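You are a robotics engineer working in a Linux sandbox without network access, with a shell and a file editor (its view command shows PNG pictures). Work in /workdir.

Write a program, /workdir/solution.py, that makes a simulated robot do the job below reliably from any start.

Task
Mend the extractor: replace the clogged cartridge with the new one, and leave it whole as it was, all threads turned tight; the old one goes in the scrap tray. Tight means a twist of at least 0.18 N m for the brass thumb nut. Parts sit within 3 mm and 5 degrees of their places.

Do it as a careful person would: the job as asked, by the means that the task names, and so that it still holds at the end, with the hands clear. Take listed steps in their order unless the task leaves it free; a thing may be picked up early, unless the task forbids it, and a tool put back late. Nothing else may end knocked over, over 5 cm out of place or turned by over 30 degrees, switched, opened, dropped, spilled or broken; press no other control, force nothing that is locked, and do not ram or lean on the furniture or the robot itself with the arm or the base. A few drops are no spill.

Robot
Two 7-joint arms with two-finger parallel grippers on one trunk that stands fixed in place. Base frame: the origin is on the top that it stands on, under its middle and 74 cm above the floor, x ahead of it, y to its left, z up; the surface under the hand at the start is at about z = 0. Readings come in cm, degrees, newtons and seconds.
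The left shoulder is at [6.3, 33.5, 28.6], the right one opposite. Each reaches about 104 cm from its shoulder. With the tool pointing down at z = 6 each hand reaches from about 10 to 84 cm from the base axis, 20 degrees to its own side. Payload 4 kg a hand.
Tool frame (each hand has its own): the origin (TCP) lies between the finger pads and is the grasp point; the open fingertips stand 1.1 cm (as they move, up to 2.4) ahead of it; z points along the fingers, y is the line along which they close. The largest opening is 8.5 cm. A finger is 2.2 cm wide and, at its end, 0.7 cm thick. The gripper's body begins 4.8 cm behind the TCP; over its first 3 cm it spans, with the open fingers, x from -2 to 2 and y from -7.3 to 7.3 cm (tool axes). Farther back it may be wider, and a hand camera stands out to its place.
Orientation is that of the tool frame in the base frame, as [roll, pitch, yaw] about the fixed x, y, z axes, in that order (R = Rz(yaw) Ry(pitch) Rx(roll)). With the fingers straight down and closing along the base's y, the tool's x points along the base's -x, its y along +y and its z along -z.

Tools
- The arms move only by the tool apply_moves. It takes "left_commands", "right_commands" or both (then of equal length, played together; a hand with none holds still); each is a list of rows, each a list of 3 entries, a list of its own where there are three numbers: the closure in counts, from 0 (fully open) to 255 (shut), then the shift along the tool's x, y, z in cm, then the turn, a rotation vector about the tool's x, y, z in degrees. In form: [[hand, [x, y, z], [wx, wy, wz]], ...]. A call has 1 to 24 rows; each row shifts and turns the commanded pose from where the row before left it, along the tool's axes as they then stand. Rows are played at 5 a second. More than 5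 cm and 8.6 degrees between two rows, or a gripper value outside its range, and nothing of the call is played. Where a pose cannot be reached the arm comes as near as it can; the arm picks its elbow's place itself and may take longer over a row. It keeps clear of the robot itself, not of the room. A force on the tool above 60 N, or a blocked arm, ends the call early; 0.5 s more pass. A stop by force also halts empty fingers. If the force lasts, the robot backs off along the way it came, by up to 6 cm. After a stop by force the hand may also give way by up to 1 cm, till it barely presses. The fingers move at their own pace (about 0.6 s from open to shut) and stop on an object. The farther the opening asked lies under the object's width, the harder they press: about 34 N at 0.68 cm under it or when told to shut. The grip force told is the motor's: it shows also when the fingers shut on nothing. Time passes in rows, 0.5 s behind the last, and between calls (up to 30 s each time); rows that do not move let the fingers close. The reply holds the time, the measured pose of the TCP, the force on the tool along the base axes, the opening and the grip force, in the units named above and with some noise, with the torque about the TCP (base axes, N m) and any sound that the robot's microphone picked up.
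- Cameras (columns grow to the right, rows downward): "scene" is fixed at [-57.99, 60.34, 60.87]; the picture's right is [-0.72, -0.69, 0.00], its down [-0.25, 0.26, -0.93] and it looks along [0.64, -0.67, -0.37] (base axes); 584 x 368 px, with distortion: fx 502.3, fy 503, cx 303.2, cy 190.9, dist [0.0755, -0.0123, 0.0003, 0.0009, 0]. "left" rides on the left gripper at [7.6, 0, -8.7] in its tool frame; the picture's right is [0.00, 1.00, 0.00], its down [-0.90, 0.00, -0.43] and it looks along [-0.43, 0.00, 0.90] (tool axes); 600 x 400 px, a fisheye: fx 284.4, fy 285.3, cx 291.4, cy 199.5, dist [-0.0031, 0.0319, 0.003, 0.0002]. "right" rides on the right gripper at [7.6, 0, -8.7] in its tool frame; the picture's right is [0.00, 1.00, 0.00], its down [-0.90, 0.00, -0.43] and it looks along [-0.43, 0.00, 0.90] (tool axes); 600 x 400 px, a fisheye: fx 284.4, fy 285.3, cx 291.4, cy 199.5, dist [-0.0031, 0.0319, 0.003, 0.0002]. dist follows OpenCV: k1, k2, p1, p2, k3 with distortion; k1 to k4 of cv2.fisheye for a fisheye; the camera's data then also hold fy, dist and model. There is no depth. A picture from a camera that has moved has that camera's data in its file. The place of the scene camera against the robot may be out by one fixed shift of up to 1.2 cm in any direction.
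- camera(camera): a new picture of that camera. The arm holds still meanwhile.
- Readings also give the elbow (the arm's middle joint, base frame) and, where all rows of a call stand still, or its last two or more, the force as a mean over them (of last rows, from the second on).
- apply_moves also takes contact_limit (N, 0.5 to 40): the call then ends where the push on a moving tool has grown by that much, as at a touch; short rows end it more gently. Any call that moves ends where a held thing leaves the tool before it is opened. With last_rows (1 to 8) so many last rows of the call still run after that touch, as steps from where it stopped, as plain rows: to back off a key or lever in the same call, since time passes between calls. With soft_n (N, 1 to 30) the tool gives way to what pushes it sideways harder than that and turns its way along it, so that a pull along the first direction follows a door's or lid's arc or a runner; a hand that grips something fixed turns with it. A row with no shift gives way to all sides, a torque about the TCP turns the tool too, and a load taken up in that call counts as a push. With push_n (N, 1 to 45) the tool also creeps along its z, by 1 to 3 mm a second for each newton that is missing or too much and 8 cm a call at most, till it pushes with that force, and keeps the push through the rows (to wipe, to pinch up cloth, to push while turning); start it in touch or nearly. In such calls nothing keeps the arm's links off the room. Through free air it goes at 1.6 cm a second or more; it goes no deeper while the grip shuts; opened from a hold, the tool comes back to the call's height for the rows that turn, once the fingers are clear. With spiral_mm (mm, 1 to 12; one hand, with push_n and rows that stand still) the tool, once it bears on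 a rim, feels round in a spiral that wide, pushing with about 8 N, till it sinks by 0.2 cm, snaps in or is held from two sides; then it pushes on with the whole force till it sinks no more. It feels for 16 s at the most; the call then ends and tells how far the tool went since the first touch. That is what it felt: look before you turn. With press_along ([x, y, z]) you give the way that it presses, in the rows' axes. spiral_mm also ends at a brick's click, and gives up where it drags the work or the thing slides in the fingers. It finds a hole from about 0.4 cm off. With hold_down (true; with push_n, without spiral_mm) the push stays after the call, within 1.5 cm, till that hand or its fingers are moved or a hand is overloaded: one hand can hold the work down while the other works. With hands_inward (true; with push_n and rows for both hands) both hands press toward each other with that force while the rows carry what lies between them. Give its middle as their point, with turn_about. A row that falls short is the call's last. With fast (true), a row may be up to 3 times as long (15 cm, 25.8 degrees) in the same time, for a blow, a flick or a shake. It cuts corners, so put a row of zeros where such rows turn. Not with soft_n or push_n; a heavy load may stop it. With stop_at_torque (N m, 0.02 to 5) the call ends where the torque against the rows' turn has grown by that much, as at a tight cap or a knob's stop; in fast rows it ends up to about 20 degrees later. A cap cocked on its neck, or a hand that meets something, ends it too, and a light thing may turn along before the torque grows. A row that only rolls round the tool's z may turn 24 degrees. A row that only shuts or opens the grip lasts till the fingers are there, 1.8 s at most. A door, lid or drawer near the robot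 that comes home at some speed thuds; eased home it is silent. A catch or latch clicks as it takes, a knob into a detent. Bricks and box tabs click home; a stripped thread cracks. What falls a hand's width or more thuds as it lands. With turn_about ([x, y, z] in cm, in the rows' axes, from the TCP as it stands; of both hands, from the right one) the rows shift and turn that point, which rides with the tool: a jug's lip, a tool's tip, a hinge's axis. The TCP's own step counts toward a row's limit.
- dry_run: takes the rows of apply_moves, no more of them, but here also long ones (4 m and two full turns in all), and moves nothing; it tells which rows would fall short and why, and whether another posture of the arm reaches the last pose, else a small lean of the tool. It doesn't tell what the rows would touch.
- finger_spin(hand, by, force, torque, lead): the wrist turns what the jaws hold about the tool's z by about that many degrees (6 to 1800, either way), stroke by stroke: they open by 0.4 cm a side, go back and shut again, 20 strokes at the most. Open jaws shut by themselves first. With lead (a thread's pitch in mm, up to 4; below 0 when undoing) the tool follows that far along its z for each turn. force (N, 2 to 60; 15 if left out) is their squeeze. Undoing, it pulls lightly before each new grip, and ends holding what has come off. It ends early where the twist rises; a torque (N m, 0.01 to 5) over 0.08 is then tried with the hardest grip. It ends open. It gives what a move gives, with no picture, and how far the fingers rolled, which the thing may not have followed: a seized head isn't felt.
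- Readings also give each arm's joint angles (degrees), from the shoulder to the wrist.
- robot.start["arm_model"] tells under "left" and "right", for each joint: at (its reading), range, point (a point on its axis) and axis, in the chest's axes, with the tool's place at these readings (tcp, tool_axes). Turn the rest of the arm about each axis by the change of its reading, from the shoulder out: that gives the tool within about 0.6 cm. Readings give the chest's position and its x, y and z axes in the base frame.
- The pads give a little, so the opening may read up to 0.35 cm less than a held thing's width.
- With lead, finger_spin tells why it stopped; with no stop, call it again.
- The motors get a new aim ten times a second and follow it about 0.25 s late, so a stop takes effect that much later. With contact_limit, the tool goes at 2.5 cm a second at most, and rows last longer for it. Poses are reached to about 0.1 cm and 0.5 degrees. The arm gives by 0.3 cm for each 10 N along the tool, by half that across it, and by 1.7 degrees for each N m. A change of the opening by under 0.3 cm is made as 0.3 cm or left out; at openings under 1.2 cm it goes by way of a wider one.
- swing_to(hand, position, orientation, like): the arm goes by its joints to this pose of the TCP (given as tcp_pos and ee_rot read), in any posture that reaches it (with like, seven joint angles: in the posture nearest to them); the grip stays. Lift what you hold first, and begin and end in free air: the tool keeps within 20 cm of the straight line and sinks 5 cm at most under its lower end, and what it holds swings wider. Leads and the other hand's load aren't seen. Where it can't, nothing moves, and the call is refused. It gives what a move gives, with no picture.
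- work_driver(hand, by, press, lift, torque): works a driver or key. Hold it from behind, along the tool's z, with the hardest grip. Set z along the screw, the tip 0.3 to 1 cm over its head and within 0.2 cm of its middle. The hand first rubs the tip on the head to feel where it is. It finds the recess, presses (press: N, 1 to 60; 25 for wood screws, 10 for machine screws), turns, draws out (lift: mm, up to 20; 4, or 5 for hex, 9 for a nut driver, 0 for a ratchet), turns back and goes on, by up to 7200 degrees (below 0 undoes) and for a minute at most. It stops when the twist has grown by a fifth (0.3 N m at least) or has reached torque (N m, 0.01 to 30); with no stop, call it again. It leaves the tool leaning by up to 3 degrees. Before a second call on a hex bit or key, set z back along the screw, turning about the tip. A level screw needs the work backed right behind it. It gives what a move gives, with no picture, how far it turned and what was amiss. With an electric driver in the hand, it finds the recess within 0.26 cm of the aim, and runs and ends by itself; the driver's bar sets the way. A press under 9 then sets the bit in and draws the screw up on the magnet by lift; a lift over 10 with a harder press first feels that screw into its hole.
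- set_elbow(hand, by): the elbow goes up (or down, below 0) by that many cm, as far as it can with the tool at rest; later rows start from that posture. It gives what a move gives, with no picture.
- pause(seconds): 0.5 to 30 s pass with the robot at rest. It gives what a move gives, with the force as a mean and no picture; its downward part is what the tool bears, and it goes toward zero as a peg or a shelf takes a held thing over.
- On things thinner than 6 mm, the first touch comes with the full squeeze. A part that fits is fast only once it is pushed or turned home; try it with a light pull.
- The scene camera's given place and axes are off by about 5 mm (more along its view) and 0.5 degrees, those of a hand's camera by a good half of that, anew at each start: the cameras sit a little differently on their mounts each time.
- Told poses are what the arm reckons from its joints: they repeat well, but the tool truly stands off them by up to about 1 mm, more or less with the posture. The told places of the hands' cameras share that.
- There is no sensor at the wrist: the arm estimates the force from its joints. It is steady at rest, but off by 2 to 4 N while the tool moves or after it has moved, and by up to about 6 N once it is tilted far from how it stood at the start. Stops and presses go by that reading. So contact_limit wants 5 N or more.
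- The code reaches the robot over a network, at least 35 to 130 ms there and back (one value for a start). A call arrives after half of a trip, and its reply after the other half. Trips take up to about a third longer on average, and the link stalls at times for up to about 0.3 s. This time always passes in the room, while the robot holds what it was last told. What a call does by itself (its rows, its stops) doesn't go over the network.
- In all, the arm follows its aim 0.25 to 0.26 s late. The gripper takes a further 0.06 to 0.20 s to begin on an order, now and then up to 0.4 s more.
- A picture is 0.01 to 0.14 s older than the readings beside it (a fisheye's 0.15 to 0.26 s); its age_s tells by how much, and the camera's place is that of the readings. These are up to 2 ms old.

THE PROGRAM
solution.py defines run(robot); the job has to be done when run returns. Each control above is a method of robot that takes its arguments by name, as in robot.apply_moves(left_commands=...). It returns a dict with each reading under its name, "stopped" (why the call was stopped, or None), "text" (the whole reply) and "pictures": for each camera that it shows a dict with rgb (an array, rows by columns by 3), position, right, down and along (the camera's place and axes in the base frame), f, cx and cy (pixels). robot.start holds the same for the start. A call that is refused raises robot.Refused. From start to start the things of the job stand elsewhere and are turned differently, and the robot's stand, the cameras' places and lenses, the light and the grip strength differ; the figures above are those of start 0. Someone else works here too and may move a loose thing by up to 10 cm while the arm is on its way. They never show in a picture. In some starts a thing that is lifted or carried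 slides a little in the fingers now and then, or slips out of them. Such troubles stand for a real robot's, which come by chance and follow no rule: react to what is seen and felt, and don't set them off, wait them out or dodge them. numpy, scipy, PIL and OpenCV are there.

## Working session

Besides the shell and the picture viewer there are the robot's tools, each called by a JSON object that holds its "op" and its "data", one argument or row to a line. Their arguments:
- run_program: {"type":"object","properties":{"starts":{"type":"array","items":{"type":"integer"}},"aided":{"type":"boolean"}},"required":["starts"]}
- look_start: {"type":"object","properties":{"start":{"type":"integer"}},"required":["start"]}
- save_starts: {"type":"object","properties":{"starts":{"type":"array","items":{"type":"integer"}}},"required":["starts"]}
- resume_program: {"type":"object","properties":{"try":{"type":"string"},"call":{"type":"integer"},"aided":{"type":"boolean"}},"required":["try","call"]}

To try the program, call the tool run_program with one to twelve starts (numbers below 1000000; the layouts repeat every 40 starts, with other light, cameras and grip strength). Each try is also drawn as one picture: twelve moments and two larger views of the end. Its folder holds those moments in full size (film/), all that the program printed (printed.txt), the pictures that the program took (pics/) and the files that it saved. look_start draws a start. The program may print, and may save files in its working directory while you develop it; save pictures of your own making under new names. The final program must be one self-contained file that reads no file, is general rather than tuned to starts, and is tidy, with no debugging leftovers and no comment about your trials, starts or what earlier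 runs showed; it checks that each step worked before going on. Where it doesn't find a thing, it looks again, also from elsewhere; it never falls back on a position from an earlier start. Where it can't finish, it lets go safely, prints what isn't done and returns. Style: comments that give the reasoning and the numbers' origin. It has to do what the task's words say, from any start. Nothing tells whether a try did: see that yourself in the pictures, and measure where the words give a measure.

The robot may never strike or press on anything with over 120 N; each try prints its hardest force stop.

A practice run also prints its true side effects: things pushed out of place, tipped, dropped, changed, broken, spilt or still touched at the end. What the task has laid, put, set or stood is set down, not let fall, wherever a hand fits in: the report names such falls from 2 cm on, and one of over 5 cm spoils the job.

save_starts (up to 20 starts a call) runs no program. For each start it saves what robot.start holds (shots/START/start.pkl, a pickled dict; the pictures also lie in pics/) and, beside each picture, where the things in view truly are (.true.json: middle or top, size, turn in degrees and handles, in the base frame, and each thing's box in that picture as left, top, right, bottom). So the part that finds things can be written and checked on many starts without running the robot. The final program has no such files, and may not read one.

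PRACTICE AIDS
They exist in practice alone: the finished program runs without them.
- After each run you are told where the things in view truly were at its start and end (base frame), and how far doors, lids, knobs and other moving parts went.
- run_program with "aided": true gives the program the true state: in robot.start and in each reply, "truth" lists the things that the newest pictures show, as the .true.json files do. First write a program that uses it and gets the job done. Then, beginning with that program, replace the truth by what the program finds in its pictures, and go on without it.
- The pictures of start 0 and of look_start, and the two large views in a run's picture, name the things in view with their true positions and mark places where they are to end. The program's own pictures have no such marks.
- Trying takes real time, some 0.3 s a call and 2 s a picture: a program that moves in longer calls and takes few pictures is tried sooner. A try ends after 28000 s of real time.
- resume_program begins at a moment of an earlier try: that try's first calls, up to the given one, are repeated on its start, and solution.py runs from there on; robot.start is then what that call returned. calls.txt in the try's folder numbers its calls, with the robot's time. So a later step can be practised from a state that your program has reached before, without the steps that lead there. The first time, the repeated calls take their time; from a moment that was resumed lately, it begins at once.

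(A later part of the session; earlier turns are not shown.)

```bash
cd /workdir && sed -n 340,660p dev/src/f_job.py; cat dev/hooks.py; cat dev/ed.py dev/build.sh
```

```text
                                           for end in (-STROKE, STROKE)))
                    elif slant > 6:     # a slanting part is best taken along its own axis
                        cost += tilt(grasp)
                    points = placed(frame, HAND_HULL)
                    cost += 30 * max(0, (self.table.at(ground, points) - points[:, 2]).max())
                    if goal != ASIDE:   # where the goal is out of reach, it is set down on the way
                        cost += min(self.delivery(hand, part.shape, grasp, self.goal_pose(part, goal))[0], 25)
                    options.append((cost + 1.5 * (hand is not self.hand), len(options), hand, turn, lean))
        if not options or np.isinf(min(options)[0]):
            raise GiveUp(f'the {part.name} is out of reach')
        return min(options)[2:]

    def parking(self, part, goal, hand, grasp, reserved=()):
        """The hand's pose that lays the part on a bare spot close by, from where it can go on
        to its goal. It lies as level as the hand can make it; a nut that was found on its
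        rim is tipped by 45 degrees, for from 29 on it falls over onto its face."""
        table = self.table
        axis = grasp[:3, 2] * (np.sign(grasp[0, 2]) if tilt(grasp) > 60 else 1)
        lean = np.clip(-np.degrees(np.arctan2(axis[0], axis[2])), -45, 30)
        height = -placed(pose(lean=lean) @ grasp, part.shape.hull)[:, 2].min()
        spots = table.cells[::3, ::3][table.clearance[::3, ::3] > 8]
        spots, twists = np.repeat(spots, 5, axis=0), np.tile([-60, -30, 0, 30, 60], len(spots))
        frames = pose(np.c_[spots, np.full(len(spots), height)], hand.bearing(spots) + twists, lean)

        things = self.things(but=part) + self.blocked + list(reserved)
        solids = np.array(part.shape.solids)
        middles = placed(frames @ grasp, solids[:, :3] * (1, 1, 0))
        gap = (table.at(table.room(table.heights(things, 0) == 0), middles) - solids[:, 2]).min(1)
        margin = (table.at(table.clearance, middles) - solids[:, 2]).min(1)
        points = placed(frames, HAND_HULL)
        headroom = (points[..., 2] - table.at(np.maximum(table.heights(things, 2), table.tall), points)).min(1)

        def awkward(hand):      # an upright hand works and looks best 30 to 62 from its shoulder
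            return np.maximum(abs(np.linalg.norm(spots - hand.shoulder[:2], axis=1) - 46) - 16, 0)

        onward = self.goal_pose(part, goal)[:3, 3]
        takers = [other for other in self.hands if goal != ASIDE and self.vantage(other, onward, 0, 4)[0] < 9]
        cost = (np.linalg.norm(spots - (hand.frame if hand.load is part else part.pose)[:2, 3], axis=1)
                + 3 * np.maximum(hand.strain(frames), hand.strain(lifted(frames, CARRY_HEIGHT)))
                + 3 * awkward(hand) + 5 * np.min([awkward(taker) for taker in takers or [hand]], axis=0)
                + 5 * np.maximum(4 - gap, 0) + 3 * np.maximum(7 - margin, 0))
        cost[(gap < 0.8) | (margin < 1.5) | (headroom < 0)] = np.inf
        if np.isinf(cost.min()):
            raise Mishap(f'there is no room to lay the {part.name} down')
        return frames[cost.argmin()]

    # Handling

    def bring(self, part, goal):
        """Look, pick up, put down, and look again, until the part is seen to be at its goal."""
        for _ in range(12):
            try:
                self.work_with(self.choose_grasp(part, goal)[0])
                self.locate(part)
                if self.has_arrived(part, goal):
                    return
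                hand, turn, lean = self.choose_grasp(part, goal)
                self.work_with(hand)
                self.pick_up(part, turn, lean)
                self.put_down(part, goal)
                self.locate(part)
                if self.has_arrived(part, goal):
                    return
            except Mishap as mishap:
                print(mishap)
                self.let_go()
        raise GiveUp(f"the {part.name} can't be put {goal}")

    def let_go(self):
        """Set down whatever the working hand holds, open it and draw it back."""
        hand = self.hand
        try:
            if hand.load:
                hand.shift(3, 0.5, contact_limit=10)
                self.put_aside(hand.load, ASIDE)
        except Mishap as mishap:
            print(mishap)
        try:
            if hand.load:
                hand.load.pose, hand.load.sure = hand.frame @ hand.grasp, False
                hand.lower(hand.load.pose[2, 3] + 0.5, 0.3)
            hand.release()
            hand.rise_to(14, 1)
            hand.raise_elbow()
        except Mishap as mishap:
            print(mishap)

    def pick_up(self, part, turn, lean):
        hand = self.hand
        # Look once more from just above: somebody may have moved it meanwhile.
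        self.travel(lifted(self.grasp_frame(part, turn, lean), 5))
        view = hand.look()
        if self.is_mounted(part):
            self.sight_extractor(view)
        if part.shape is NUT and self.is_mounted(part):
            part.pose = pose(np.r_[self.seat(part)[:2, 3], part.pose[2, 3]])
        elif tilt(part.pose) < 60 and not self.confirm(part, view):
            raise Mishap(f'the {part.name} is no longer where it was')
        frame = self.grasp_frame(part, turn, lean)
        hand.settle(lifted(frame, 2), 0.06)
        if hand.lower(2, 0.3) > 0.4:
            part.sure = False
            raise Mishap(f'the fingers met something above the {part.name}')
        hand.settle(frame, 0.06)
        if part.shape is NUT and self.is_mounted(part):
            self.unscrew(part, lean)
        else:
            hand.grip(SHUT)
        if abs(hand.opening - part.shape.width) > 0.35:
            part.sure = False
            raise Mishap(f'the fingers missed the {part.name}')
        # Closing has brought it midway between the pads.
        hand.load, hand.grasp = part, np.linalg.inv(hand.frame) @ part.pose
        hand.grasp[1, 3] -= hold_point(part.shape, hand.grasp)[1]
        # Straight up, out of the housing or off the studs.
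        clear = (HOUSING_TOP if part.shape.width < 2.3 else STUD_TOP) + 0.9 if self.is_mounted(part) else 0
        if hand.shift(max(clear - part.pose[2, 3], 1.5), 0.4, contact_limit=12):
            hand.release()
            part.sure = False
            raise Mishap(f'the {part.name} is stuck')
        self.inspect_load()

    def put_down(self, part, goal):
        hand = self.hand
        if goal == ASIDE or np.isinf(self.delivery(hand, part.shape, hand.grasp, self.goal_pose(part, goal))[0]):
            self.put_aside(part, goal)
        elif goal == IN_TRAY:
            self.put_in_tray(part)
        else:
            self.insert(part)

    def set_down(self, floor):
        """Lower the load until it is felt to rest at this height, and leave it there."""
        hand, part = self.hand, self.hand.load

        def gap():
            return placed(hand.frame @ hand.grasp, part.shape.hull)[:, 2].min() - floor

        if hand.lower(gap() - 0.8, 0.4) < 0.3:
            hand.lower(gap() + 0.8)
        where = hand.frame @ hand.grasp
        if abs(gap()) > 0.5:
            self.blocked.append((part.shape, pose(where[:3, 3] * (1, 1, 0))))
            raise Mishap(f'the {part.name} finds nothing level to rest on')
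        part.sure = tilt(where) < 10
        part.pose = pose(np.r_[where[:2, 3], floor], angles(where)[0]) if part.sure else where
        hand.release()
        hand.shift(3, 1)

    def put_aside(self, part, goal):
        hand = self.hand
        # Room is scarce, so the nuts keep off the spots that the big parts are going to need.
        reserved = []
        for big in (self.grille, self.prefilter):
            if part.shape is NUT and self.is_mounted(big):
                taker, turn, lean = self.choose_grasp(big, ASIDE)
                grasp = np.linalg.inv(self.grasp_frame(big, turn, lean)) @ big.pose
                reserved.append((big.shape, self.parking(big, ASIDE, taker, grasp, reserved) @ grasp))
        self.travel(lifted(self.parking(part, goal, hand, hand.grasp, reserved), CARRY_HEIGHT))
        self.inspect_load()
        self.set_down(0)

    def put_in_tray(self, part):
        hand = self.hand
        for _ in range(4):
            strain, frame = self.delivery(hand, part.shape, hand.grasp, self.goal_pose(part, IN_TRAY))
            if np.isinf(strain):
                break
            self.travel(lifted(frame, CARRY_HEIGHT))
            view = self.inspect_load()
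            view.cover(part.shape, hand.frame @ hand.grasp)
            middle = self.tray.pose[:2, 3]
            where, score = sweep(TRAY, [view], middle - 12, middle + 12, count=2)[0]
            if score < 0.15:
                break
            self.tray.pose, _ = fit(TRAY, [view], where, (1, 1, 0, 0, 0, 5))
            if apart(self.tray.pose, hand.frame @ hand.grasp) < 0.8 and tilt(hand.frame @ hand.grasp) < 4:
                self.set_down(TRAY_FLOOR)
                return
        self.put_aside(part, IN_TRAY)

    def insert(self, part):
        """Put the load into the housing or onto the studs, which leave it about 0.1 of play."""
        hand = self.hand
        entry = HOUSING_TOP if part.shape.width < 2.3 else STUD_TOP
        bottom = THREAD_TOP if part.shape is NUT else part.seat[2, 3]

        def aim(foot):
            strain, frame = self.delivery(hand, part.shape, hand.grasp, self.seat(part))
            if np.isinf(strain):
                raise Mishap(f'the {part.name} has slid too far in the fingers')
            return lifted(frame, foot - part.seat[2, 3])

        def foot():
            return (hand.frame @ hand.grasp)[2, 3]

        self.travel(aim(entry + 1.0))
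        for attempt in range(4):
            # The part and the extractor show in the same picture, so most errors cancel.
            for _ in range(3):
                before = aim(entry + 0.5)
                self.sight_extractor(self.inspect_load())
                hand.settle(aim(entry + 0.5))
                if np.abs(placed(before, HAND_HULL) - placed(aim(entry + 0.5), HAND_HULL)).max() < 0.4:
                    break
            hand.lower(foot() - entry + 0.7, 0.1)
            if foot() > entry - 0.3 and (attempt or part.shape is NUT):
                hand.feel_for_hole()
            if foot() < entry - 0.3:
                hand.lower(max(foot() - bottom, 0) + 0.3, 0.2)
                if hand.is_held_fast() if part.shape is NUT else foot() < bottom + 0.25:
                    part.pose = lifted(self.seat(part), bottom - part.seat[2, 3])
                    hand.load = None
                    if part.shape is NUT:
                        self.screw_on(part)
                    hand.release()
                    hand.shift(entry + 5 - hand.frame[2, 3], 1)
                    return
            hand.shift(entry + 1.0 - foot(), 0.4)
        raise Mishap(f"the {part.name} won't go into its place")

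    # Turning the nuts. The hand turns about the stud itself, so it may lean meanwhile.

    def stroke(self, nut, closure, twist, lean):
        """Set the fingers, then turn round the stud to `twist` from the bearing."""
        hand = self.hand
        # Rows count from the commanded pose, and a gripped nut holds the hand a little off it.
        here = hand.aim if hand.closure >= LIGHTLY else hand.frame
        hand.grip(closure)
        self.centre(nut)
        point = hold_point(NUT, nut.pose)
        start, end = hand.course(hand_frame(point, hand.bearing(point) + twist, lean), here=here)
        path = np.linspace(start, end, 2 + int(np.abs(end - start)[3:].sum() / 8))
        shares = np.linspace(1, 0, len(path))[:, None]
        arc = np.array([pose(point, *turn)[:3] @ (0, 0, HOLD_AHEAD, 1) for turn in path[:, 3:]])
        path[:, :3] = arc + shares * (start[:3] - arc[0])
        hand.follow(path, 2)
        self.centre(nut)

    def centre(self, nut):
        """The arm gives until a gripped nut is midway between the pads. Felt in two
        directions, this puts the stud right to about 0.02."""
        hand = self.hand
        if hand.closure >= LIGHTLY and hand.opening > NUT.width - 0.3:
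            aside = hold_point(NUT, np.linalg.inv(hand.frame) @ nut.pose)[1]
            nut.pose[:2, 3] -= aside * hand.frame[:2, 1]

    def unscrew(self, nut, lean):
        """Turn the nut until a light pull lifts it; it stays in the fingers."""
        hand = self.hand
        for _ in range(10 * 180 // STROKE):     # the thread has a good 6 turns
            self.stroke(nut, OFF_NUT, -STROKE, lean)
            nut.pose[2, 3] = min(nut.pose[2, 3] + PITCH * STROKE / 180, THREAD_TOP)
            self.stroke(nut, SHUT, STROKE, lean)
            if abs(hand.opening - NUT.width) > 0.35:
                return
            if nut.pose[2, 3] > THREAD_TOP - 1.5 * PITCH and not hand.is_held_fast():
                nut.pose[2, 3] += 0.35
                return
            hand.raise_elbow()
        raise GiveUp(f"the {nut.name} doesn't come off")

    def screw_on(self, nut):
        """Run the nut down with a light grip, which slips once it seats, then tighten it."""
        hand = self.hand
        point = hold_point(NUT, nut.pose)
        lean = min(range(-18, 19, 2), key=lambda lean: max(
            hand.strain(hand_frame(point, hand.bearing(point) + twist, lean)) for twist in (-STROKE, 0, STROKE)))
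        seated = nut.seat[2, 3]
        for _ in range(10 * 180 // STROKE):
            self.stroke(nut, OFF_NUT, STROKE, lean)
            nut.pose[2, 3] = max(nut.pose[2, 3] - PITCH * STROKE / 180, seated)
            self.stroke(nut, LIGHTLY, -STROKE, lean)
            hand.raise_elbow()
            if nut.pose[2, 3] < seated + 0.1 * PITCH:
                twist = self.tighten(nut, lean)
                if twist > TIGHT:
                    print(f'the {nut.name} is tight: {twist:.2f} N m')
                    return
        nut.sure = False
        raise Mishap(f"the {nut.name} doesn't tighten")

    def tighten(self, nut, lean):
        """Turn on by small steps with the full grip; returns the greatest twist felt.

        The torque reading has an offset that depends on the way the joints last turned,
        so it is compared with the open hand's, both before and after turning the same way.
        """
        hand = self.hand
        self.stroke(nut, OFF_NUT, 15, lean)
        self.stroke(nut, OFF_NUT, 8, lean)
        before = hand.torque()
        hand.grip(SHUT)
        axis = hand.frame[2, :3]
        swing = np.cross(axis, (0, 0, HOLD_AHEAD))
        greatest = -np.inf
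        for _ in range(8):
            hand.play([-2 * np.r_[np.radians(swing), axis]])
            greatest = max(greatest, hand.torque())
            if greatest - before > TIGHT + 0.1:
                break
        hand.grip(OFF_NUT)
        return greatest - max(before, hand.torque())


def run(robot):
    job = Job(robot)
    steps = job.steps()
    try:
        while steps:
            steps[0][1]()
            print('done:', steps.pop(0)[0])
    except (GiveUp, Mishap) as trouble:
        print(f'Stopped: {trouble}. Not done: ' + '; '.join(name for name, _ in steps))
        if job.hand:
            job.let_go()
    if job.hand:
        try:
            job.rest(job.hand)
        except Mishap as mishap:
            print(mishap)


# ---- dev hooks
import pickle, time as _time, sys as _sys, traceback as _tb, builtins as _b
np.set_printoptions(suppress=True,precision=2,linewidth=220)
_LOG=open('log.txt','w'); _S={'n':0,'truth':[],'views':[],'job':None,'t':0}
def log(*a): _b.print(*a,file=_LOG,flush=True)
def print(*a):
    log('>>>',*a)
    if not str(a[0]).startswith('done'): _b.print('[%d]'%_S['n'],str(a[0])[:110])
def _sh(T): return np.r_[T[:3,3],angles(T)]
_call=Hand.call
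def _c(self,tool,**k):
    _S['n']+=1
    try: return _call(self,tool,**k)
    finally:
        r=self.readings; _S['t']=r['time']; rows=k.get(self.name+'_commands',[])
        ex=[l for l in r['text'].split('\n') if not l.startswith(('left_','right_','chest','time')) and 'joints allow' not in l]
        log('  %d %s %s n%d c%d %s t%.0f'%(_S['n'],self.name[0],tool[:5],len(rows),self.closure,[x for x in k if 'comm' not in x and x not in('hand','seconds')] or '',r['time']),_sh(self.frame),'F',self.reading('ft_force'),'Mz',self.reading('wrist_torque')[2],'w',self.opening,self.reading('grasp_force'),'el%.0f'%self.reading('elbow')[2],'q7 %.0f'%self.reading('joint angles')[6],[e[:150] for e in ex] or '')
Hand.call=_c
class _Proxy:
    def __init__(s,r): s._r=r
    def __getattr__(s,k): return getattr(s._r,k)
    def camera(s,**k):
        r=s._r.camera(**k); _S['n']+=1; _S['truth']=r.get('truth',[]); _S['pic']=r['pictures'][k['camera']]; return r
_look=Hand.look
def _l(self):
    v=_look(self); v.n=_S['n']; j=_S['job']
    _S['views'].append(dict(n=v.n,hand=self.name,opening=self.opening,frame=self.frame,mount=self.mount.copy(),truth=_S['truth'],load=self.load and self.load.name,grasp=self.grasp.copy(),
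        poses={t.name:None if t.pose is None else t.pose.copy() for t in j.loose+[j.extractor]},caller=_sys._getframe(1).f_code.co_name))
    log('  %d LOOK %s'%(v.n,self.name)); return v
Hand.look=_l
def _truth(name,T,shape):
    key={'first nut':'nut','second nut':'nut','old cartridge':'clogged','new cartridge':'new','scrap tray':'tray'}.get(name,name)
    c=[t for t in _S['truth'] if (key in t['name'] or (key=='clogged' and 'old' in t['name'])) and 'centre' in t]
    if not c: return ''
    mid=placed(T,np.array([[0,0,max(s[3] for s in shape.solids)/2]]))[0]
    t=min(c,key=lambda t:np.linalg.norm(t['centre']-mid))
    return 'TRUE %s y%s t%s ERR %s'%(t['centre'],t['yaw'],t['tilt'],mid-t['centre'])
_names={id(v):k for k,v in list(globals().items()) if isinstance(v,Shape)}
_fit=fit
def fit(shape,views,start,spread,*a,**k):
    T,q=_fit(shape,views,start,spread,*a,**k); log('    fit',_names[id(shape)],_sys._getframe(1).f_code.co_name,_sh(T),'share %.2f'%q,'moved',_sh(T)-_sh(start),('mount %s'%_sh(views[0].hand.mount)) if k.get('calibrate') else ''); return T,q
_climb=climb
def climb(shape,views,start,*a,**k):
    T,q=_climb(shape,views,start,*a,**k); c=_sys._getframe(1).f_code.co_name
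    if c!='sweep' or _sys._getframe(2).f_code.co_name in('survey','put_in_tray'): log('    climb',_names[id(shape)],c,_sh(T),'score %.2f'%q)
    return T,q
def _wrap(name):
    f=getattr(Job,name)
    def g(self,*a,**k):
        d=[getattr(x,'name',x) for x in a if not isinstance(x,(np.ndarray,View,list))]
        if name not in('confirm','inspect_load','choose_grasp'): log('#',name,*d)
        r=f(self,*a,**k)
        if name in('locate','confirm'): log('   =',name,a[0].name,_sh(a[0].pose),r,_truth(a[0].name,a[0].pose,a[0].shape))
        if name=='inspect_load': h=self.hand; log('   = load',h.load.name,'G',_sh(h.grasp),'P',_sh(h.frame@h.grasp),_truth(h.load.name,h.frame@h.grasp,h.load.shape))
        if name=='choose_grasp': log('   = grasp',r[0].name,np.round(r[1:],1))
        if name=='tighten': log('   = twist',r)
        if name=='survey':
            im=np.dstack([self.table.tall*8,self.table.bare*120+np.minimum(self.table.clearance*8,130),np.zeros_like(self.table.tall)]); cv2.imwrite('map.png',im.astype(np.uint8)[::-1,::-1]); pickle.dump(self.table.bare,open('bare.pkl','wb'))
        return r
    setattr(Job,name,g)
for _n in 'survey bring locate confirm inspect_load choose_grasp pick_up put_aside put_in_tray insert unscrew screw_on tighten let_go rest set_down'.split(): _wrap(_n)
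_init=Job.__init__
def _i(self,robot): _init(self,robot); _S['job']=self
Job.__init__=_i
_run=run
def run(robot):
    t=_time.process_time()
    try: _run(_Proxy(robot))
    except Exception: log(_tb.format_exc()); _b.print(_tb.format_exc()[-600:])
    finally: pickle.dump(_S['views'],open('views.pkl','wb')); _b.print('cpu %.0f'%(_time.process_time()-t))
def sub(p,*pairs):
    p='dev/src/'+p; s=open(p).read()
    for a,b in pairs:
        assert s.count(a)==1,(p,a,s.count(a))
        s=s.replace(a,b)
    open(p,'w').write(s)
def between(p,a,b,new):
    p='dev/src/'+p; s=open(p).read(); i=s.index(a); j=s.index(b,i+1); open(p,'w').write(s[:i]+new+s[j:])
A,B,C,D,E,F='a_geometry.py b_shapes.py c_vision.py d_hand.py e_table.py f_job.py'.split()
#!/bin/bash
# usage: build.sh [extra hook files]
cd /workdir; cat dev/src/[a-f]_*.py "$@" > solution.py; python3 -m py_compile solution.py && wc -l solution.py
```

```bash
cd /workdir && grep -n "^#\|^>>>" runs/018_start17/log.txt | awk 'NR>60' | head -120 | cut -c1-150
```

```text
726:# insert grille
745:# locate grille
755:>>> done: put the grille in its place
756:# bring first nut in its place
758:# locate first nut
767:# pick_up first nut -1.6208209989194766 0
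788:# insert first nut
846:>>> the first nut won't go into its place
847:# let_go
849:# put_aside first nut on the table
858:# set_down 0
866:# locate first nut
876:# pick_up first nut -1.5877978533970645 0
892:# insert first nut
932:# screw_on first nut
1037:# tighten first nut 0
1097:# tighten first nut 0
1157:# tighten first nut 0
1217:# tighten first nut 0
1277:# tighten first nut 0
1337:# tighten first nut 0
1397:# tighten first nut 0
1457:# tighten first nut 0
1517:# tighten first nut 0
1577:# tighten first nut 0
1637:# tighten first nut 0
1697:# tighten first nut 0
1757:# tighten first nut 0
1817:# tighten first nut 0
1877:# tighten first nut 0
1933:>>> the first nut doesn't tighten
1934:# let_go
1938:# locate first nut
1945:>>> searching for the first nut
1968:>>> done: put the first nut in its place
1969:# bring second nut in its place
1971:# locate second nut
1980:# pick_up second nut 48.681437544048514 0
1999:# insert second nut
2058:>>> the second nut won't go into its place
2059:# let_go
2061:# put_aside second nut on the table
2070:# set_down 0
2078:# locate second nut
2088:# pick_up second nut 31.382809329296155 0
2107:# insert second nut
2110:>>> the second nut slipped out of the fingers
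2111:# let_go
2115:# locate second nut
2121:>>> searching for the second nut
2144:# pick_up second nut 180 0
2157:# put_aside second nut in its place
2166:# set_down 0
2171:# locate second nut
2178:>>> searching for the second nut
2203:# locate second nut
2214:>>> searching for the second nut
2241:# pick_up second nut 59.23044688916687 0
2257:# insert second nut
2315:>>> the second nut won't go into its place
2316:# let_go
2318:# put_aside second nut on the table
2322:>>> the second nut slipped out of the fingers
2327:# locate second nut
2333:>>> searching for the second nut
2358:# pick_up second nut 180 0
2359:# rest right 15
2375:# put_aside second nut in its place
2384:# set_down 0
2389:# locate second nut
2395:>>> searching for the second nut
2418:# locate second nut
2428:>>> searching for the second nut
2453:# pick_up second nut -52.238241507655104 0
2469:# insert second nut
2470:# rest right 30
2528:>>> the second nut won't go into its place
2529:# let_go
2531:# put_aside second nut on the table
2543:# set_down 0
2551:# locate second nut
2561:# pick_up second nut -54.666572684628456 0
2578:# insert second nut
2600:# screw_on second nut
2705:# tighten second nut 0
2765:# tighten second nut 0
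2825:# tighten second nut 0
2885:# tighten second nut 0
2941:>>> the second nut is tight: 0.36 N m
2944:# locate second nut
2954:>>> done: put the second nut in its place
2955:# rest left
```

```bash
cd /workdir && awk '/^  53[0-9] /,/^  55[0-9] LOOK/' runs/018_start4/log.txt | head -50 | cut -c1-230
```

```text
  530 l apply n3 c130  t779 [30.14 14.94 21.63  0.1  -0.1  -0.4 ] F [0.2, 0.0, 0.0] Mz -0.12 w 4.26 0.2 el70 q7 -37 
  531 l apply n5 c130  t781 [ 30.04  14.91  21.62 -37.2    0.1    0.2 ] F [0.6, -1.1, -0.1] Mz -0.08 w 4.26 0.1 el70 q7 -1 
  532 l apply n1 c130  t782 [ 30.08  14.91  21.73 -36.5    0.4   -0.3 ] F [0.3, -1.1, -1.2] Mz -0.13 w 4.26 0.1 el70 q7 -1 
  533 l apply n1 c130  t782 [ 30.    14.98  21.75 -36.7    0.3   -0.1 ] F [-0.2, 0.0, -1.7] Mz -0.15 w 4.26 0.0 el70 q7 -1 
  534 LOOK left
    fit WHOLE_EXTRACTOR sight_extractor [ 30.03  14.89   0.   -89.87   0.     0.  ] share 1.00 moved [ 0.   -0.04  0.   -0.08  0.    0.  ] 
    fit GRILLE track [ 30.05  14.85   5.7  -89.43   0.     0.  ] share 1.00 moved [ 0.02 -0.04  0.    0.43  0.    0.  ] 
   = confirm grille [ 30.05  14.85   5.7  -89.43   0.     0.  ] True TRUE [30.0, 14.9, 6.9] y-90.0 t0 ERR [ 0.05 -0.05 -0.05]
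   = locate grille [ 30.05  14.85   5.7  -89.43   0.     0.  ] None TRUE [30.0, 14.9, 6.9] y-90.0 t0 ERR [ 0.05 -0.05 -0.05]
>>> done: put the grille in its place
# bring first nut in its place
   = grasp left [-72.3   0. ]
# locate first nut
  535 l apply n7 c130  t785 [ 15.42   3.29  15.99 -72.2    0.     0.3 ] F [0.1, -0.4, -0.8] Mz 0.01 w 4.26 0.2 el69 q7 -10 
  536 l apply n1 c130  t786 [ 15.42   3.43  15.99 -72.1   -0.1   -0.2 ] F [-0.2, -0.7, -0.3] Mz -0.01 w 4.26 0.0 el69 q7 -9 
  537 l apply n1 c130  t787 [ 15.42   3.42  15.99 -72.1   -0.1   -0.2 ] F [-0.2, -0.6, -0.3] Mz 0.0 w 4.26 0.1 el69 q7 -9 
  538 LOOK left
    fit NUT track [ 15.42   3.39   0.   -68.9    0.     0.  ] share 0.83 moved [-0.01  0.01  0.    0.    0.    0.  ] 
    climb NUT track [ 15.78   3.33   0.   -68.9    0.     0.  ] score 0.70
    fit NUT track [ 15.45   3.38   0.   -68.9    0.     0.  ] share 0.88 moved [-0.34  0.04  0.    0.    0.    0.  ] 
    fit NUT track [ 15.42   3.39   0.   -68.9    0.     0.  ] share 0.85 moved [-0.36  0.05  0.    0.    0.    0.  ] 
   = confirm first nut [ 15.45   3.38   0.   -68.9    0.     0.  ] True TRUE [15.4, 3.4, 0.8] y-139.0 t0 ERR [ 0.05 -0.02 -0.05]
   = locate first nut [ 15.45   3.38   0.   -68.9    0.     0.  ] None TRUE [15.4, 3.4, 0.8] y-139.0 t0 ERR [ 0.05 -0.02 -0.05]
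   = grasp left [-72.3   0. ]
# pick_up first nut -72.30941774334194 0
  539 l apply n1 c130  t788 [ 15.5    3.34  15.94 -72.6   -0.1   -0.2 ] F [-0.8, 0.7, 0.2] Mz 0.02 w 4.26 0.1 el69 q7 -8 
  540 l apply n6 c130  t790 [ 15.47   3.4    7.73 -72.6    0.2    0.2 ] F [-0.5, 0.4, 0.0] Mz 0.06 w 4.26 0.0 el66 q7 -18 
  541 l apply n1 c130  t790 [ 15.48   3.39   7.77 -72.6    0.1    0.2 ] F [-0.5, 0.4, 0.1] Mz 0.05 w 4.26 0.0 el67 q7 -18 
  542 LOOK left
    fit NUT track [ 15.43   3.36   0.   -68.9    0.     0.  ] share 0.92 moved [-0.01 -0.02  0.    0.    0.    0.  ] 
   = confirm first nut [ 15.45   3.38   0.   -68.9    0.     0.  ] False TRUE [15.4, 3.4, 0.8] y-139.0 t0 ERR [ 0.05 -0.02 -0.05]
>>> the first nut is no longer where it was
# let_go
  543 l apply n1 c130  t791 [ 15.48   3.38   7.77 -72.6    0.1    0.2 ] F [-0.4, 0.4, 0.0] Mz 0.06 w 4.26 0.0 el67 q7 -18 
  544 l apply n7 c130  t793 [ 15.46   3.37  14.07 -72.5    0.1    0.2 ] F [-0.3, -1.1, -0.9] Mz -0.01 w 4.26 0.1 el69 q7 -11 
   = grasp left [-72.3   0. ]
# locate first nut
  545 l apply n1 c130  t794 [ 15.44   3.41  15.94 -72.6    0.     0.2 ] F [0.2, 0.5, -1.2] Mz 0.04 w 4.26 0.0 el69 q7 -9 
  546 l apply n1 c130  t795 [ 15.45   3.39  16.02 -72.1    0.1    0.2 ] F [-0.4, 0.6, -0.9] Mz 0.02 w 4.26 0.2 el69 q7 -10 
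  547 l apply n1 c130  t796 [ 15.5    3.34  15.94 -72.1    0.1   -0.3 ] F [-0.2, -0.4, 0.7] Mz -0.01 w 4.26 0.0 el69 q7 -9 
  548 l apply n1 c130  t796 [ 15.5    3.34  15.94 -72.1    0.1   -0.3 ] F [-0.2, -0.4, 0.7] Mz -0.02 w 4.26 0.1 el69 q7 -9 
  549 LOOK left
    fit NUT track [ 15.43   3.38   0.   -68.9    0.     0.  ] share 0.92 moved [-0.02  0.    0.    0.    0.    0.  ] 
   = confirm first nut [ 15.43   3.38   0.   -68.9    0.     0.  ] True TRUE [15.4, 3.4, 0.8] y-139.0 t0 ERR [ 0.03 -0.02 -0.05]
   = locate first nut [ 15.43   3.38   0.   -68.9    0.     0.  ] None TRUE [15.4, 3.4, 0.8] y-139.0 t0 ERR [ 0.03 -0.02 -0.05]
   = grasp left [-72.3   0. ]
# pick_up first nut -72.33661300272145 0
  550 l apply n1 c130  t798 [ 15.4    3.37  15.89 -72.6    0.1    0.2 ] F [0.6, -1.6, -0.8] Mz 0.07 w 4.26 0.1 el69 q7 -10 
  551 l apply n6 c130  t799 [ 15.41   3.35   7.71 -72.6   -0.2   -0.3 ] F [-0.5, -0.9, -0.6] Mz 0.05 w 4.26 0.1 el67 q7 -17 
  552 l apply n1 c130  t800 [ 15.38   3.36   7.77 -72.1   -0.2   -0.3 ] F [0.9, -0.9, 0.1] Mz 0.08 w 4.26 0.0 el67 q7 -17 
```

```bash
cd /workdir && sed -n 1999,2215p runs/018_start17/log.txt | grep -v "fit WHOLE" | cut -c1-200 | awk 'NR<=28 || NR>=92' | head -140
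```

```text
# insert second nut
  1650 r apply n3 c255  t2083 [ 25.93 -10.29   8.37  48.7    0.1   -0.2 ] F [-1.5, 0.7, 2.2] Mz -0.03 w 2.65 39.0 el67 q7 -16 
  1651 r apply n5 c255  t2085 [ 29.9  -15.93  11.13  35.4   -0.2    0.  ] F [-0.4, 1.2, 2.9] Mz 0.05 w 2.65 38.7 el69 q7 -10 
  1652 r apply n1 c255  t2085 [ 29.94 -15.89  11.21  35.4    0.4   -0.6 ] F [-0.4, 1.2, 1.8] Mz 0.06 w 2.65 38.6 el68 q7 -11 
  1653 r apply n1 c255  t2086 [ 29.94 -15.89  11.21  35.4    0.4   -0.6 ] F [-0.4, 1.3, 1.8] Mz 0.06 w 2.65 39.0 el68 q7 -11 
  1654 LOOK right
    fit NUT track [ 30.08 -15.93   8.4  -14.7   -0.18  -0.41] share 0.94 moved [ 0.04 -0.01  0.    0.    0.    0.  ] 
   = load second nut G [  0.11  -0.08  -2.81 -50.1    0.03   0.28] P [ 30.08 -15.93   8.4  -14.7   -0.18  -0.41] TRUE [30.1, -15.8, 9.2] y-91.0 t2 ERR [-0.03 -0.12 -0.05]
  1655 r apply n1 c255  t2087 [ 29.89 -15.92  10.74  34.9    0.3   -0.1 ] F [-1.7, 2.4, 2.5] Mz 0.11 w 2.65 38.8 el68 q7 -11 
  1656 r apply n1 c255  t2088 [ 29.97 -16.    10.69  35.5    0.3   -0.1 ] F [-1.1, 1.9, 1.2] Mz 0.08 w 2.65 38.5 el68 q7 -10 
  1657 r apply n1 c255  t2089 [ 29.9  -15.93  10.68  35.4    0.3   -0.1 ] F [-1.9, 1.1, 0.8] Mz 0.14 w 2.65 38.5 el68 q7 -11 
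  1658 r apply n1 c255  t2089 [ 29.88 -15.96  10.76  35.4   -0.2   -0.1 ] F [-2.4, 1.5, 1.6] Mz 0.13 w 2.65 39.6 el68 q7 -11 
  1659 r apply n1 c255  t2090 [ 30.01 -15.91  10.61  34.9    0.4   -0.6 ] F [-1.6, 0.5, 1.8] Mz 0.16 w 2.65 39.1 el68 q7 -12 
  1660 r apply n1 c255  t2091 [ 29.89 -16.01  10.79  35.5    0.3   -0.1 ] F [0.8, -0.1, 3.6] Mz 0.13 w 2.65 38.9 el68 q7 -10 
  1661 r apply n13 c255 ['contact_limit'] t2094 [ 29.85 -15.95   9.62  35.5    0.4    0.1 ] F [-2.3, 3.3, 4.4] Mz 0.12 w 2.6 38.8 el68 q7 -11 
  1662 r apply n2 c255 ['contact_limit'] t2095 [ 29.85 -15.95   9.62  35.5    0.4    0.  ] F [-0.4, 1.6, 1.9] Mz 0.12 w 2.6 38.9 el68 q7 -12 ["stopped in row 2 (right hand): the force on the tool chan
  1663 r apply n2 c255  t2096 [ 29.87 -15.98   9.99  35.4    0.4   -0.1 ] F [0.2, 1.7, 0.5] Mz 0.07 w 2.6 38.9 el68 q7 -11 
  1664 r apply n4 c255  t2098 [ 29.91 -15.97  11.2   35.4    0.4   -0.1 ] F [1.8, 2.7, 0.5] Mz 0.05 w 2.6 38.9 el69 q7 -10 
  1665 r apply n1 c255  t2098 [ 29.89 -15.98  11.19  35.4    0.4   -0.1 ] F [1.8, 2.5, 0.5] Mz 0.05 w 2.6 38.6 el69 q7 -10 
  1666 LOOK right
    fit NUT track [ 30.03 -16.     8.38 -14.7    0.21  -0.09] share 1.00 moved [ 0.02 -0.   -0.    0.    0.    0.  ] 
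   = load second nut G [  0.12  -0.09  -2.81 -50.1    0.03   0.28] P [ 30.03 -16.     8.38 -14.7    0.21  -0.09] TRUE [30.0, -15.9, 9.1] y-90.0 t0 ERR [ 0.03 -0.1   0.03]
  1667 r apply n1 c255  t2100 [ 29.85 -16.01  10.77  35.5   -0.1   -0.1 ] F [-1.0, 1.0, 1.3] Mz 0.2 w 2.6 38.5 el68 q7 -11 
  1668 r apply n1 c255  t2100 [ 29.97 -15.92  10.63  35.5    0.4   -0.1 ] F [-0.7, 3.2, 1.1] Mz 0.18 w 2.6 38.7 el68 q7 -11 
  1669 r apply n1 c255  t2101 [ 29.89 -15.99  10.74  35.     0.3   -0.1 ] F [-0.1, 2.4, 0.7] Mz 0.09 w 2.6 38.9 el68 q7 -11 
  1670 r apply n1 c255  t2102 [ 29.78 -15.89  10.72  35.    -0.1   -0.6 ] F [-0.3, 1.3, 0.7] Mz 0.0 w 2.6 38.4 el68 q7 -12 
  1671 r apply n1 c255  t2103 [ 29.92 -15.96  10.72  35.5    0.3   -0.1 ] F [-1.9, 2.5, -0.2] Mz 0.16 w 2.6 38.9 el68 q7 -10 
  1672 r apply n1 c255  t2103 [ 29.89 -15.97  10.71  35.5    0.4   -0.1 ] F [-1.9, 2.5, -0.2] Mz 0.17 w 2.6 38.4 el68 q7 -10 
   = confirm second nut [ 41.21 -11.47   0.   -18.9    0.     0.  ] True TRUE [41.2, -11.3, 0.8] y-80.0 t0 ERR [ 0.01 -0.17 -0.05]
  1716 r apply n2 c130  t2154 [ 41.28 -11.47   4.81  31.2    0.2   -0.  ] F [-0.7, 0.2, 1.6] Mz 0.34 w 4.16 0.0 el62 q7 -11 
  1717 r apply n1 c130  t2155 [ 41.13 -11.46   4.84  31.2   -0.3    0.  ] F [-0.3, -0.2, 0.8] Mz 0.17 w 4.16 0.1 el62 q7 -12 
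  1718 r apply n1 c130  t2156 [ 41.29 -11.47   4.83  31.8    0.2    0.  ] F [-1.6, 1.3, 1.9] Mz 0.08 w 4.16 0.1 el62 q7 -11 
  1719 r apply n1 c130  t2157 [ 41.19 -11.44   4.72  31.2   -0.3    0.  ] F [-1.2, 0.5, 1.6] Mz 0.13 w 4.16 0.1 el62 q7 -11 
  1720 r apply n7 c130 ['contact_limit'] t2159 [ 41.21 -11.47   2.65  31.3   -0.3    0.  ] F [0.2, 4.0, 3.4] Mz 0.31 w 4.16 0.1 el61 q7 -12 
  1721 r apply n1 c130  t2160 [ 41.22 -11.5    2.84  31.2    0.2   -0.  ] F [-0.7, 3.4, 1.1] Mz 0.12 w 4.21 0.1 el61 q7 -12 
  1722 r apply n1 c255  t2161 [ 41.22 -11.49   2.83  31.2    0.2   -0.  ] F [-0.9, 3.6, 1.4] Mz 0.11 w 2.44 39.3 el61 q7 -12 
  1723 r apply n4 c255 ['contact_limit'] t2162 [ 41.27 -11.42   4.38  31.2    0.2   -0.  ] F [-0.2, 3.5, 0.3] Mz 0.14 w 2.44 38.8 el62 q7 -11 
  1724 r apply n1 c255  t2163 [ 41.23 -11.45   4.34  31.2    0.2   -0.  ] F [-0.1, 3.4, 0.2] Mz 0.14 w 2.44 38.8 el62 q7 -11 
  1725 LOOK right
    fit NUT track [ 41.29 -11.54   1.51 -18.9    0.     0.  ] share 1.00 moved [ 0.05 -0.09  0.   -0.    0.    0.  ] 
   = load second nut G [  0.01  -0.1   -2.83 -50.1   -0.13   0.15] P [ 41.29 -11.54   1.51 -18.9    0.     0.  ] TRUE [41.3, -11.4, 2.3] y-82.0 t0 ERR [-0.01 -0.14 -0.04]
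# insert second nut
  1726 r apply n2 c255  t2164 [ 41.19 -11.49   6.6   31.2    0.2   -0.  ] F [-1.5, 0.8, 2.0] Mz -0.02 w 2.44 38.8 el63 q7 -11 
  1727 r apply n9 c255  t2165 [ 35.92 -13.57   8.95  33.    -0.2   -0.1 ] F [0.1, 2.5, -0.9] Mz 0.12 w 0.0 30.2 el66 q7 -11 ['stopped in row 5 (right hand): the held thing left the tool; the commanded
>>> the second nut slipped out of the fingers
# let_go
  1728 r apply n1 c130  t2166 [ 35.9  -13.6    8.95  33.    -0.1   -0.1 ] F [-0.8, 2.0, 1.0] Mz 0.06 w 4.16 0.0 el66 q7 -11 
  1729 r apply n6 c130  t2168 [ 35.9  -13.59  13.98  32.9   -0.2   -0.1 ] F [-0.4, 1.6, -0.8] Mz 0.05 w 4.16 0.1 el68 q7 -8 
   = grasp right [32.8  0. ]
# locate second nut
  1730 r apply n3 c130  t2170 [ 35.87 -13.54  22.04  33.    -0.2   -0.1 ] F [1.0, 1.9, 1.8] Mz 0.13 w 4.16 0.2 el70 q7 -5 
  1731 r apply n1 c130  t2170 [ 36.04 -13.7   22.09  32.9    0.    -0.1 ] F [-1.9, 1.0, 1.5] Mz 0.15 w 4.16 0.1 el70 q7 -4 
  1732 r apply n1 c130  t2171 [ 36.03 -13.68  22.1   33.    -0.1   -0.1 ] F [-1.7, 1.2, 1.7] Mz 0.15 w 4.16 0.0 el70 q7 -4 
  1733 r apply n1 c130  t2172 [ 36.03 -13.67  22.1   33.    -0.1   -0.1 ] F [-1.7, 1.1, 1.7] Mz 0.15 w 4.16 0.0 el70 q7 -4 
  1734 LOOK right
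>>> searching for the second nut
  1735 r apply n6 c130  t2174 [ 35.95 -13.61  22.05 -12.4    0.     0.1 ] F [-0.9, 1.6, 0.0] Mz 0.02 w 4.16 0.0 el70 q7 -48 
  1736 r apply n4 c130  t2175 [ 35.92 -13.64  16.99 -12.2    0.2   -0.1 ] F [-1.1, 2.3, 2.4] Mz 0.07 w 4.16 0.2 el69 q7 -48 
  1737 r apply n1 c130  t2176 [ 35.93 -13.61  17.04 -12.2    0.1    0.  ] F [-1.1, 2.3, 2.4] Mz 0.06 w 4.16 0.0 el69 q7 -48 
  1738 LOOK right
  1739 r apply n11 c130  t2179 [ 36.03 -13.7   16.98  77.7    0.     0.2 ] F [-1.3, 0.7, 2.2] Mz 0.11 w 4.16 0.1 el68 q7 33 
  1740 r apply n1 c130  t2179 [ 36.03 -13.69  16.98  77.6    0.     0.2 ] F [-1.4, 0.3, 2.1] Mz 0.11 w 4.16 0.1 el68 q7 32 
  1741 r apply n1 c130  t2180 [ 36.04 -13.69  17.09  77.6   -0.1    0.1 ] F [-0.1, -0.1, 3.0] Mz -0.01 w 4.16 0.0 el68 q7 32 
  1742 LOOK right
    climb NUT_ON_RIM search [ 40.65 -13.39  -0.01 160.85   0.12  -0.31] score 1.00
    climb NUT_ON_RIM search [ 40.65 -13.39  -0.01 160.85   0.11  -0.31] score 1.00
    climb NUT_ON_RIM search [ 40.65 -13.41  -0.01 161.04   0.14   0.26] score 1.00
    climb NUT_ON_RIM search [ 40.65 -13.41  -0.01 161.05   0.14   0.27] score 1.00
    climb NUT_ON_RIM search [ 40.75 -13.3    0.17 -14.39  -4.18   3.52] score 0.99
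    climb NUT_ON_RIM search [ 40.76 -13.3    0.17 -14.48  -4.11   3.53] score 1.00
    climb NUT_ON_RIM search [ 40.79 -13.24   0.16 -14.86  -4.71   4.54] score 1.00
    climb NUT_ON_RIM search [ 40.79 -13.24   0.16 -14.86  -4.7    4.55] score 1.00
    climb NUT search [ 40.26 -13.26  -0.39   0.38  13.08   3.3 ] score 0.78
    climb NUT search [ 40.26 -13.24  -0.36   0.44  14.09   3.49] score 0.78
    climb NUT search [ 40.3  -13.25  -0.4    0.39  11.4    3.91] score 0.78
    climb NUT search [ 40.3  -13.25  -0.4    0.39  11.42   4.04] score 0.78
   = locate second nut [  41.36  -13.64    1.34   50.62   89.67 -110.23] None TRUE [40.3, -13.2, 1.2] y-106.0 t90 ERR [ 0.35 -0.2   0.14]
   = grasp right [180   0]
# pick_up second nut 180 0
  1743 r apply n12 c130  t2185 [ 40.42 -13.24  12.65 -19.    -0.1    0.  ] F [-0.5, 1.3, 2.4] Mz 0.09 w 4.16 0.0 el66 q7 -50 
  1744 r apply n4 c130  t2186 [ 40.34 -13.38   8.07 -18.9   -0.1    0.  ] F [0.5, 2.4, 1.7] Mz 0.18 w 4.16 0.1 el65 q7 -50 
  1745 r apply n1 c130  t2187 [ 40.34 -13.38   8.1  -18.9   -0.1    0.  ] F [0.4, 2.5, 2.2] Mz 0.11 w 4.16 0.1 el65 q7 -50 
  1746 LOOK right
  1747 r apply n2 c130  t2188 [ 40.45 -13.28   5.08 -19.4    0.    -0.1 ] F [-1.0, 3.4, 4.6] Mz 0.21 w 4.16 0.1 el63 q7 -50 
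  1748 r apply n7 c130 ['contact_limit'] t2190 [ 40.45 -13.29   3.09 -19.4    0.    -0.1 ] F [-0.5, -0.1, 2.9] Mz 0.29 w 4.16 0.0 el62 q7 -50 
  1749 r apply n1 c130  t2191 [ 40.38 -13.34   3.11 -19.4    0.     0.  ] F [-0.6, 1.2, 2.6] Mz 0.29 w 4.16 0.0 el62 q7 -50 
  1750 r apply n1 c255  t2192 [ 40.4  -13.3    3.19 -18.9   -0.1    0.  ] F [-0.1, 0.9, 1.5] Mz 0.07 w 2.48 39.1 el62 q7 -50 
  1751 r apply n4 c255 ['contact_limit'] t2193 [ 40.38 -13.31   4.63 -18.9   -0.1    0.  ] F [-1.7, 1.6, 0.1] Mz -0.03 w 2.48 38.9 el63 q7 -50 
  1752 r apply n1 c255  t2194 [ 40.38 -13.31   4.62 -18.9   -0.1    0.  ] F [-1.9, 1.6, 0.0] Mz -0.02 w 2.48 38.4 el63 q7 -50 
  1753 LOOK right
   = load second nut G [  1.01  -0.    -1.85  87.2   89.69 -92.55] P [  41.34  -13.64    2.77   50.62   89.67 -110.23] TRUE [40.3, -13.3, 2.7] y-108.0 t90 ERR [ 0.33 -0.1   0.07]
# put_aside second nut in its place
   = grasp right [0 0]
   = grasp right [17.8  0. ]
  1754 r apply n2 c255  t2195 [ 40.31 -13.36   6.99 -18.9    0.     0.  ] F [-0.9, 2.8, 0.6] Mz 0.12 w 2.48 39.0 el64 q7 -50 
  1755 r apply n20 c255  t2200 [ 42.6  -12.99   6.9   88.5  -44.8    0.1 ] F [-1.7, -0.2, 2.9] Mz -0.1 w 2.48 38.6 el59 q7 -21 
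  1756 r apply n1 c255  t2201 [ 42.43 -12.97   6.43  88.5  -45.4    0.  ] F [-1.6, 0.9, -0.7] Mz -0.13 w 2.48 39.0 el59 q7 -19 
  1757 r apply n1 c255  t2201 [ 42.47 -12.98   6.43  88.6  -45.2   -0.1 ] F [-2.1, 1.8, 0.0] Mz -0.23 w 2.48 39.3 el59 q7 -19 
  1758 LOOK right
   = load second nut G [  1.01  -0.    -1.85  87.2   89.69 -92.55] P [  42.53  -10.96    5.85   88.89   44.78 -179.55] TRUE [42.5, -11.7, 5.0] y15.0 t45 ERR [0.01 0.22 0.32]
# set_down 0
  1759 r apply n8 c255 ['contact_limit'] t2204 [ 42.51 -12.97   3.38  88.6  -45.2   -0.1 ] F [-2.3, 0.2, 0.2] Mz -0.11 w 2.48 38.7 el56 q7 -13 
  1760 r apply n11 c255 ['contact_limit'] t2206 [ 42.55 -12.98   2.5   88.6  -45.2   -0.1 ] F [-2.4, 1.7, 2.8] Mz -0.1 w 2.48 38.9 el55 q7 -11 ["stopped in row 10 (right hand): the force on the tool c
  1761 r apply n1 c130  t2207 [ 42.55 -12.98   2.5   88.6  -45.2   -0.1 ] F [-2.5, 2.0, 2.2] Mz -0.11 w 4.16 0.0 el55 q7 -11 
  1762 r apply n4 c130  t2208 [ 42.48 -13.     5.48  88.7  -45.1   -0.2 ] F [0.1, 1.9, 1.8] Mz -0.17 w 4.16 0.0 el58 q7 -17 
# locate second nut
  1763 r apply n3 c130  t2210 [ 42.48 -13.02  15.91  88.6  -45.1   -0.2 ] F [-0.7, 1.1, 2.2] Mz -0.17 w 4.16 0.0 el65 q7 -39 
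  1764 r apply n13 c130  t2213 [ 42.62 -10.98  17.9   31.3   -0.2    0.  ] F [-1.5, 1.5, -0.7] Mz 0.14 w 4.16 0.1 el64 q7 -152 
  1765 r set_e n0 c130 ['by'] t2215 [ 42.66 -10.86  17.9   31.4   -0.     0.1 ] F [-2.0, 0.3, 1.5] Mz 0.04 w 4.16 0.0 el67 q7 -170 ['right hand out of reach, approached as far as the arm can: row 1']
  1766 r apply n1 c130  t2216 [ 42.63 -11.05  17.9   30.9    0.     0.1 ] F [-0.3, 2.6, 1.8] Mz 0.07 w 4.16 0.0 el67 q7 -171 
  1767 r apply n1 c130  t2216 [ 42.62 -11.03  17.91  30.9    0.     0.1 ] F [-0.3, 2.7, 1.8] Mz 0.07 w 4.16 0.1 el67 q7 -171 
  1768 LOOK right
>>> searching for the second nut
  1769 r apply n6 c130  t2219 [ 42.52 -10.91  17.86 -14.    -0.1   -0.2 ] F [-0.7, 3.4, 3.0] Mz 0.09 w 4.16 0.0 el55 q7 -176 
  1770 r set_e n0 c130 ['by'] t2220 [ 42.53 -10.95  17.85 -14.     0.    -0.2 ] F [-0.8, 3.3, 3.1] Mz 0.09 w 4.16 0.0 el55 q7 -176 ['right hand out of reach, approached as far as the arm can: row 1']
  1771 r apply n1 c130  t2220 [ 42.68 -10.96  17.02 -14.     0.    -0.2 ] F [-1.1, 2.6, 1.4] Mz 0.07 w 4.16 0.0 el54 q7 -174 
  1772 r apply n1 c130  t2221 [ 42.69 -10.97  17.01 -14.     0.    -0.3 ] F [-1.4, 2.6, 1.3] Mz 0.07 w 4.16 0.2 el54 q7 -174 
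  1773 LOOK right
  1774 r apply n11 c130  t2224 [ 42.53 -10.94  16.97  76.2   -0.3    0.1 ] F [0.5, 1.1, 1.9] Mz 0.12 w 4.16 0.0 el62 q7 -98 
  1775 r set_e n0 c130 ['by'] t2226 [ 42.56 -10.92  17.01  76.    -0.3    0.  ] F [-1.3, 0.4, 1.4] Mz -0.07 w 4.16 0.0 el66 q7 -120 ['right hand out of reach, approached as far as the arm can: row 1']
  1776 r apply n1 c130  t2227 [ 42.61 -11.    17.01  76.    -0.3    0.1 ] F [-0.7, 1.7, 1.3] Mz -0.08 w 4.16 0.0 el66 q7 -120 
  1777 r apply n1 c130  t2228 [ 42.6 -11.   17.   76.   -0.3   0.1] F [-0.7, 1.6, 1.4] Mz -0.08 w 4.16 0.1 el66 q7 -120 
  1778 LOOK right
    climb NUT search [ 42.48 -12.71  -0.21  -0.03  -2.49   1.37] score 0.90
    climb NUT search [ 42.48 -12.7   -0.21  -0.03  -2.49   1.37] score 0.90
    climb NUT search [ 43.03 -12.34   0.     0.    -0.02  -0.02] score 0.88
    climb NUT search [ 43.03 -12.34   0.     0.    -0.02  -0.02] score 0.88
    climb NUT search [ 42.87 -12.24   1.     0.01   0.25   2.4 ] score 0.88
    climb NUT search [ 42.86 -12.26   0.97   0.01   0.29   2.7 ] score 0.88
    climb NUT_ON_RIM search [ 42.69 -12.41   0.37 159.2    0.09   3.16] score 0.86
    climb NUT_ON_RIM search [ 42.68 -12.42   0.43 158.39   0.17   3.57] score 0.87
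    climb NUT search [ 42.88 -12.24   1.    -0.01  -0.27   2.19] score 0.88
    climb NUT search [ 42.87 -12.26   0.96  -0.    -0.22   2.49] score 0.88
    climb NUT_ON_RIM search [ 42.69 -12.58   0.37  72.61   9.67  -0.18] score 0.90
    climb NUT_ON_RIM search [ 42.72 -12.59   0.36  72.44   9.68  -0.08] score 0.91
   = locate second nut [  42.56  -13.08    1.82 -107.06   80.32 -179.51] None TRUE [42.6, -12.4, 0.8] y21.0 t0 ERR [0.18 0.03 0.89]
   = grasp right [0 0]
# locate second nut
  1779 r apply n6 c130  t2231 [ 42.52 -13.07  17.86  28.7    0.     0.  ] F [-0.6, 2.1, 2.7] Mz 0.24 w 4.16 0.1 el65 q7 -152 
  1780 r set_e n0 c130 ['by'] t2233 [ 42.57 -13.04  17.82  28.9    0.     0.  ] F [-2.0, 1.5, 1.0] Mz 0.04 w 4.16 0.1 el67 q7 -174 ['right hand out of reach, approached as far as the arm can: row 1']
```

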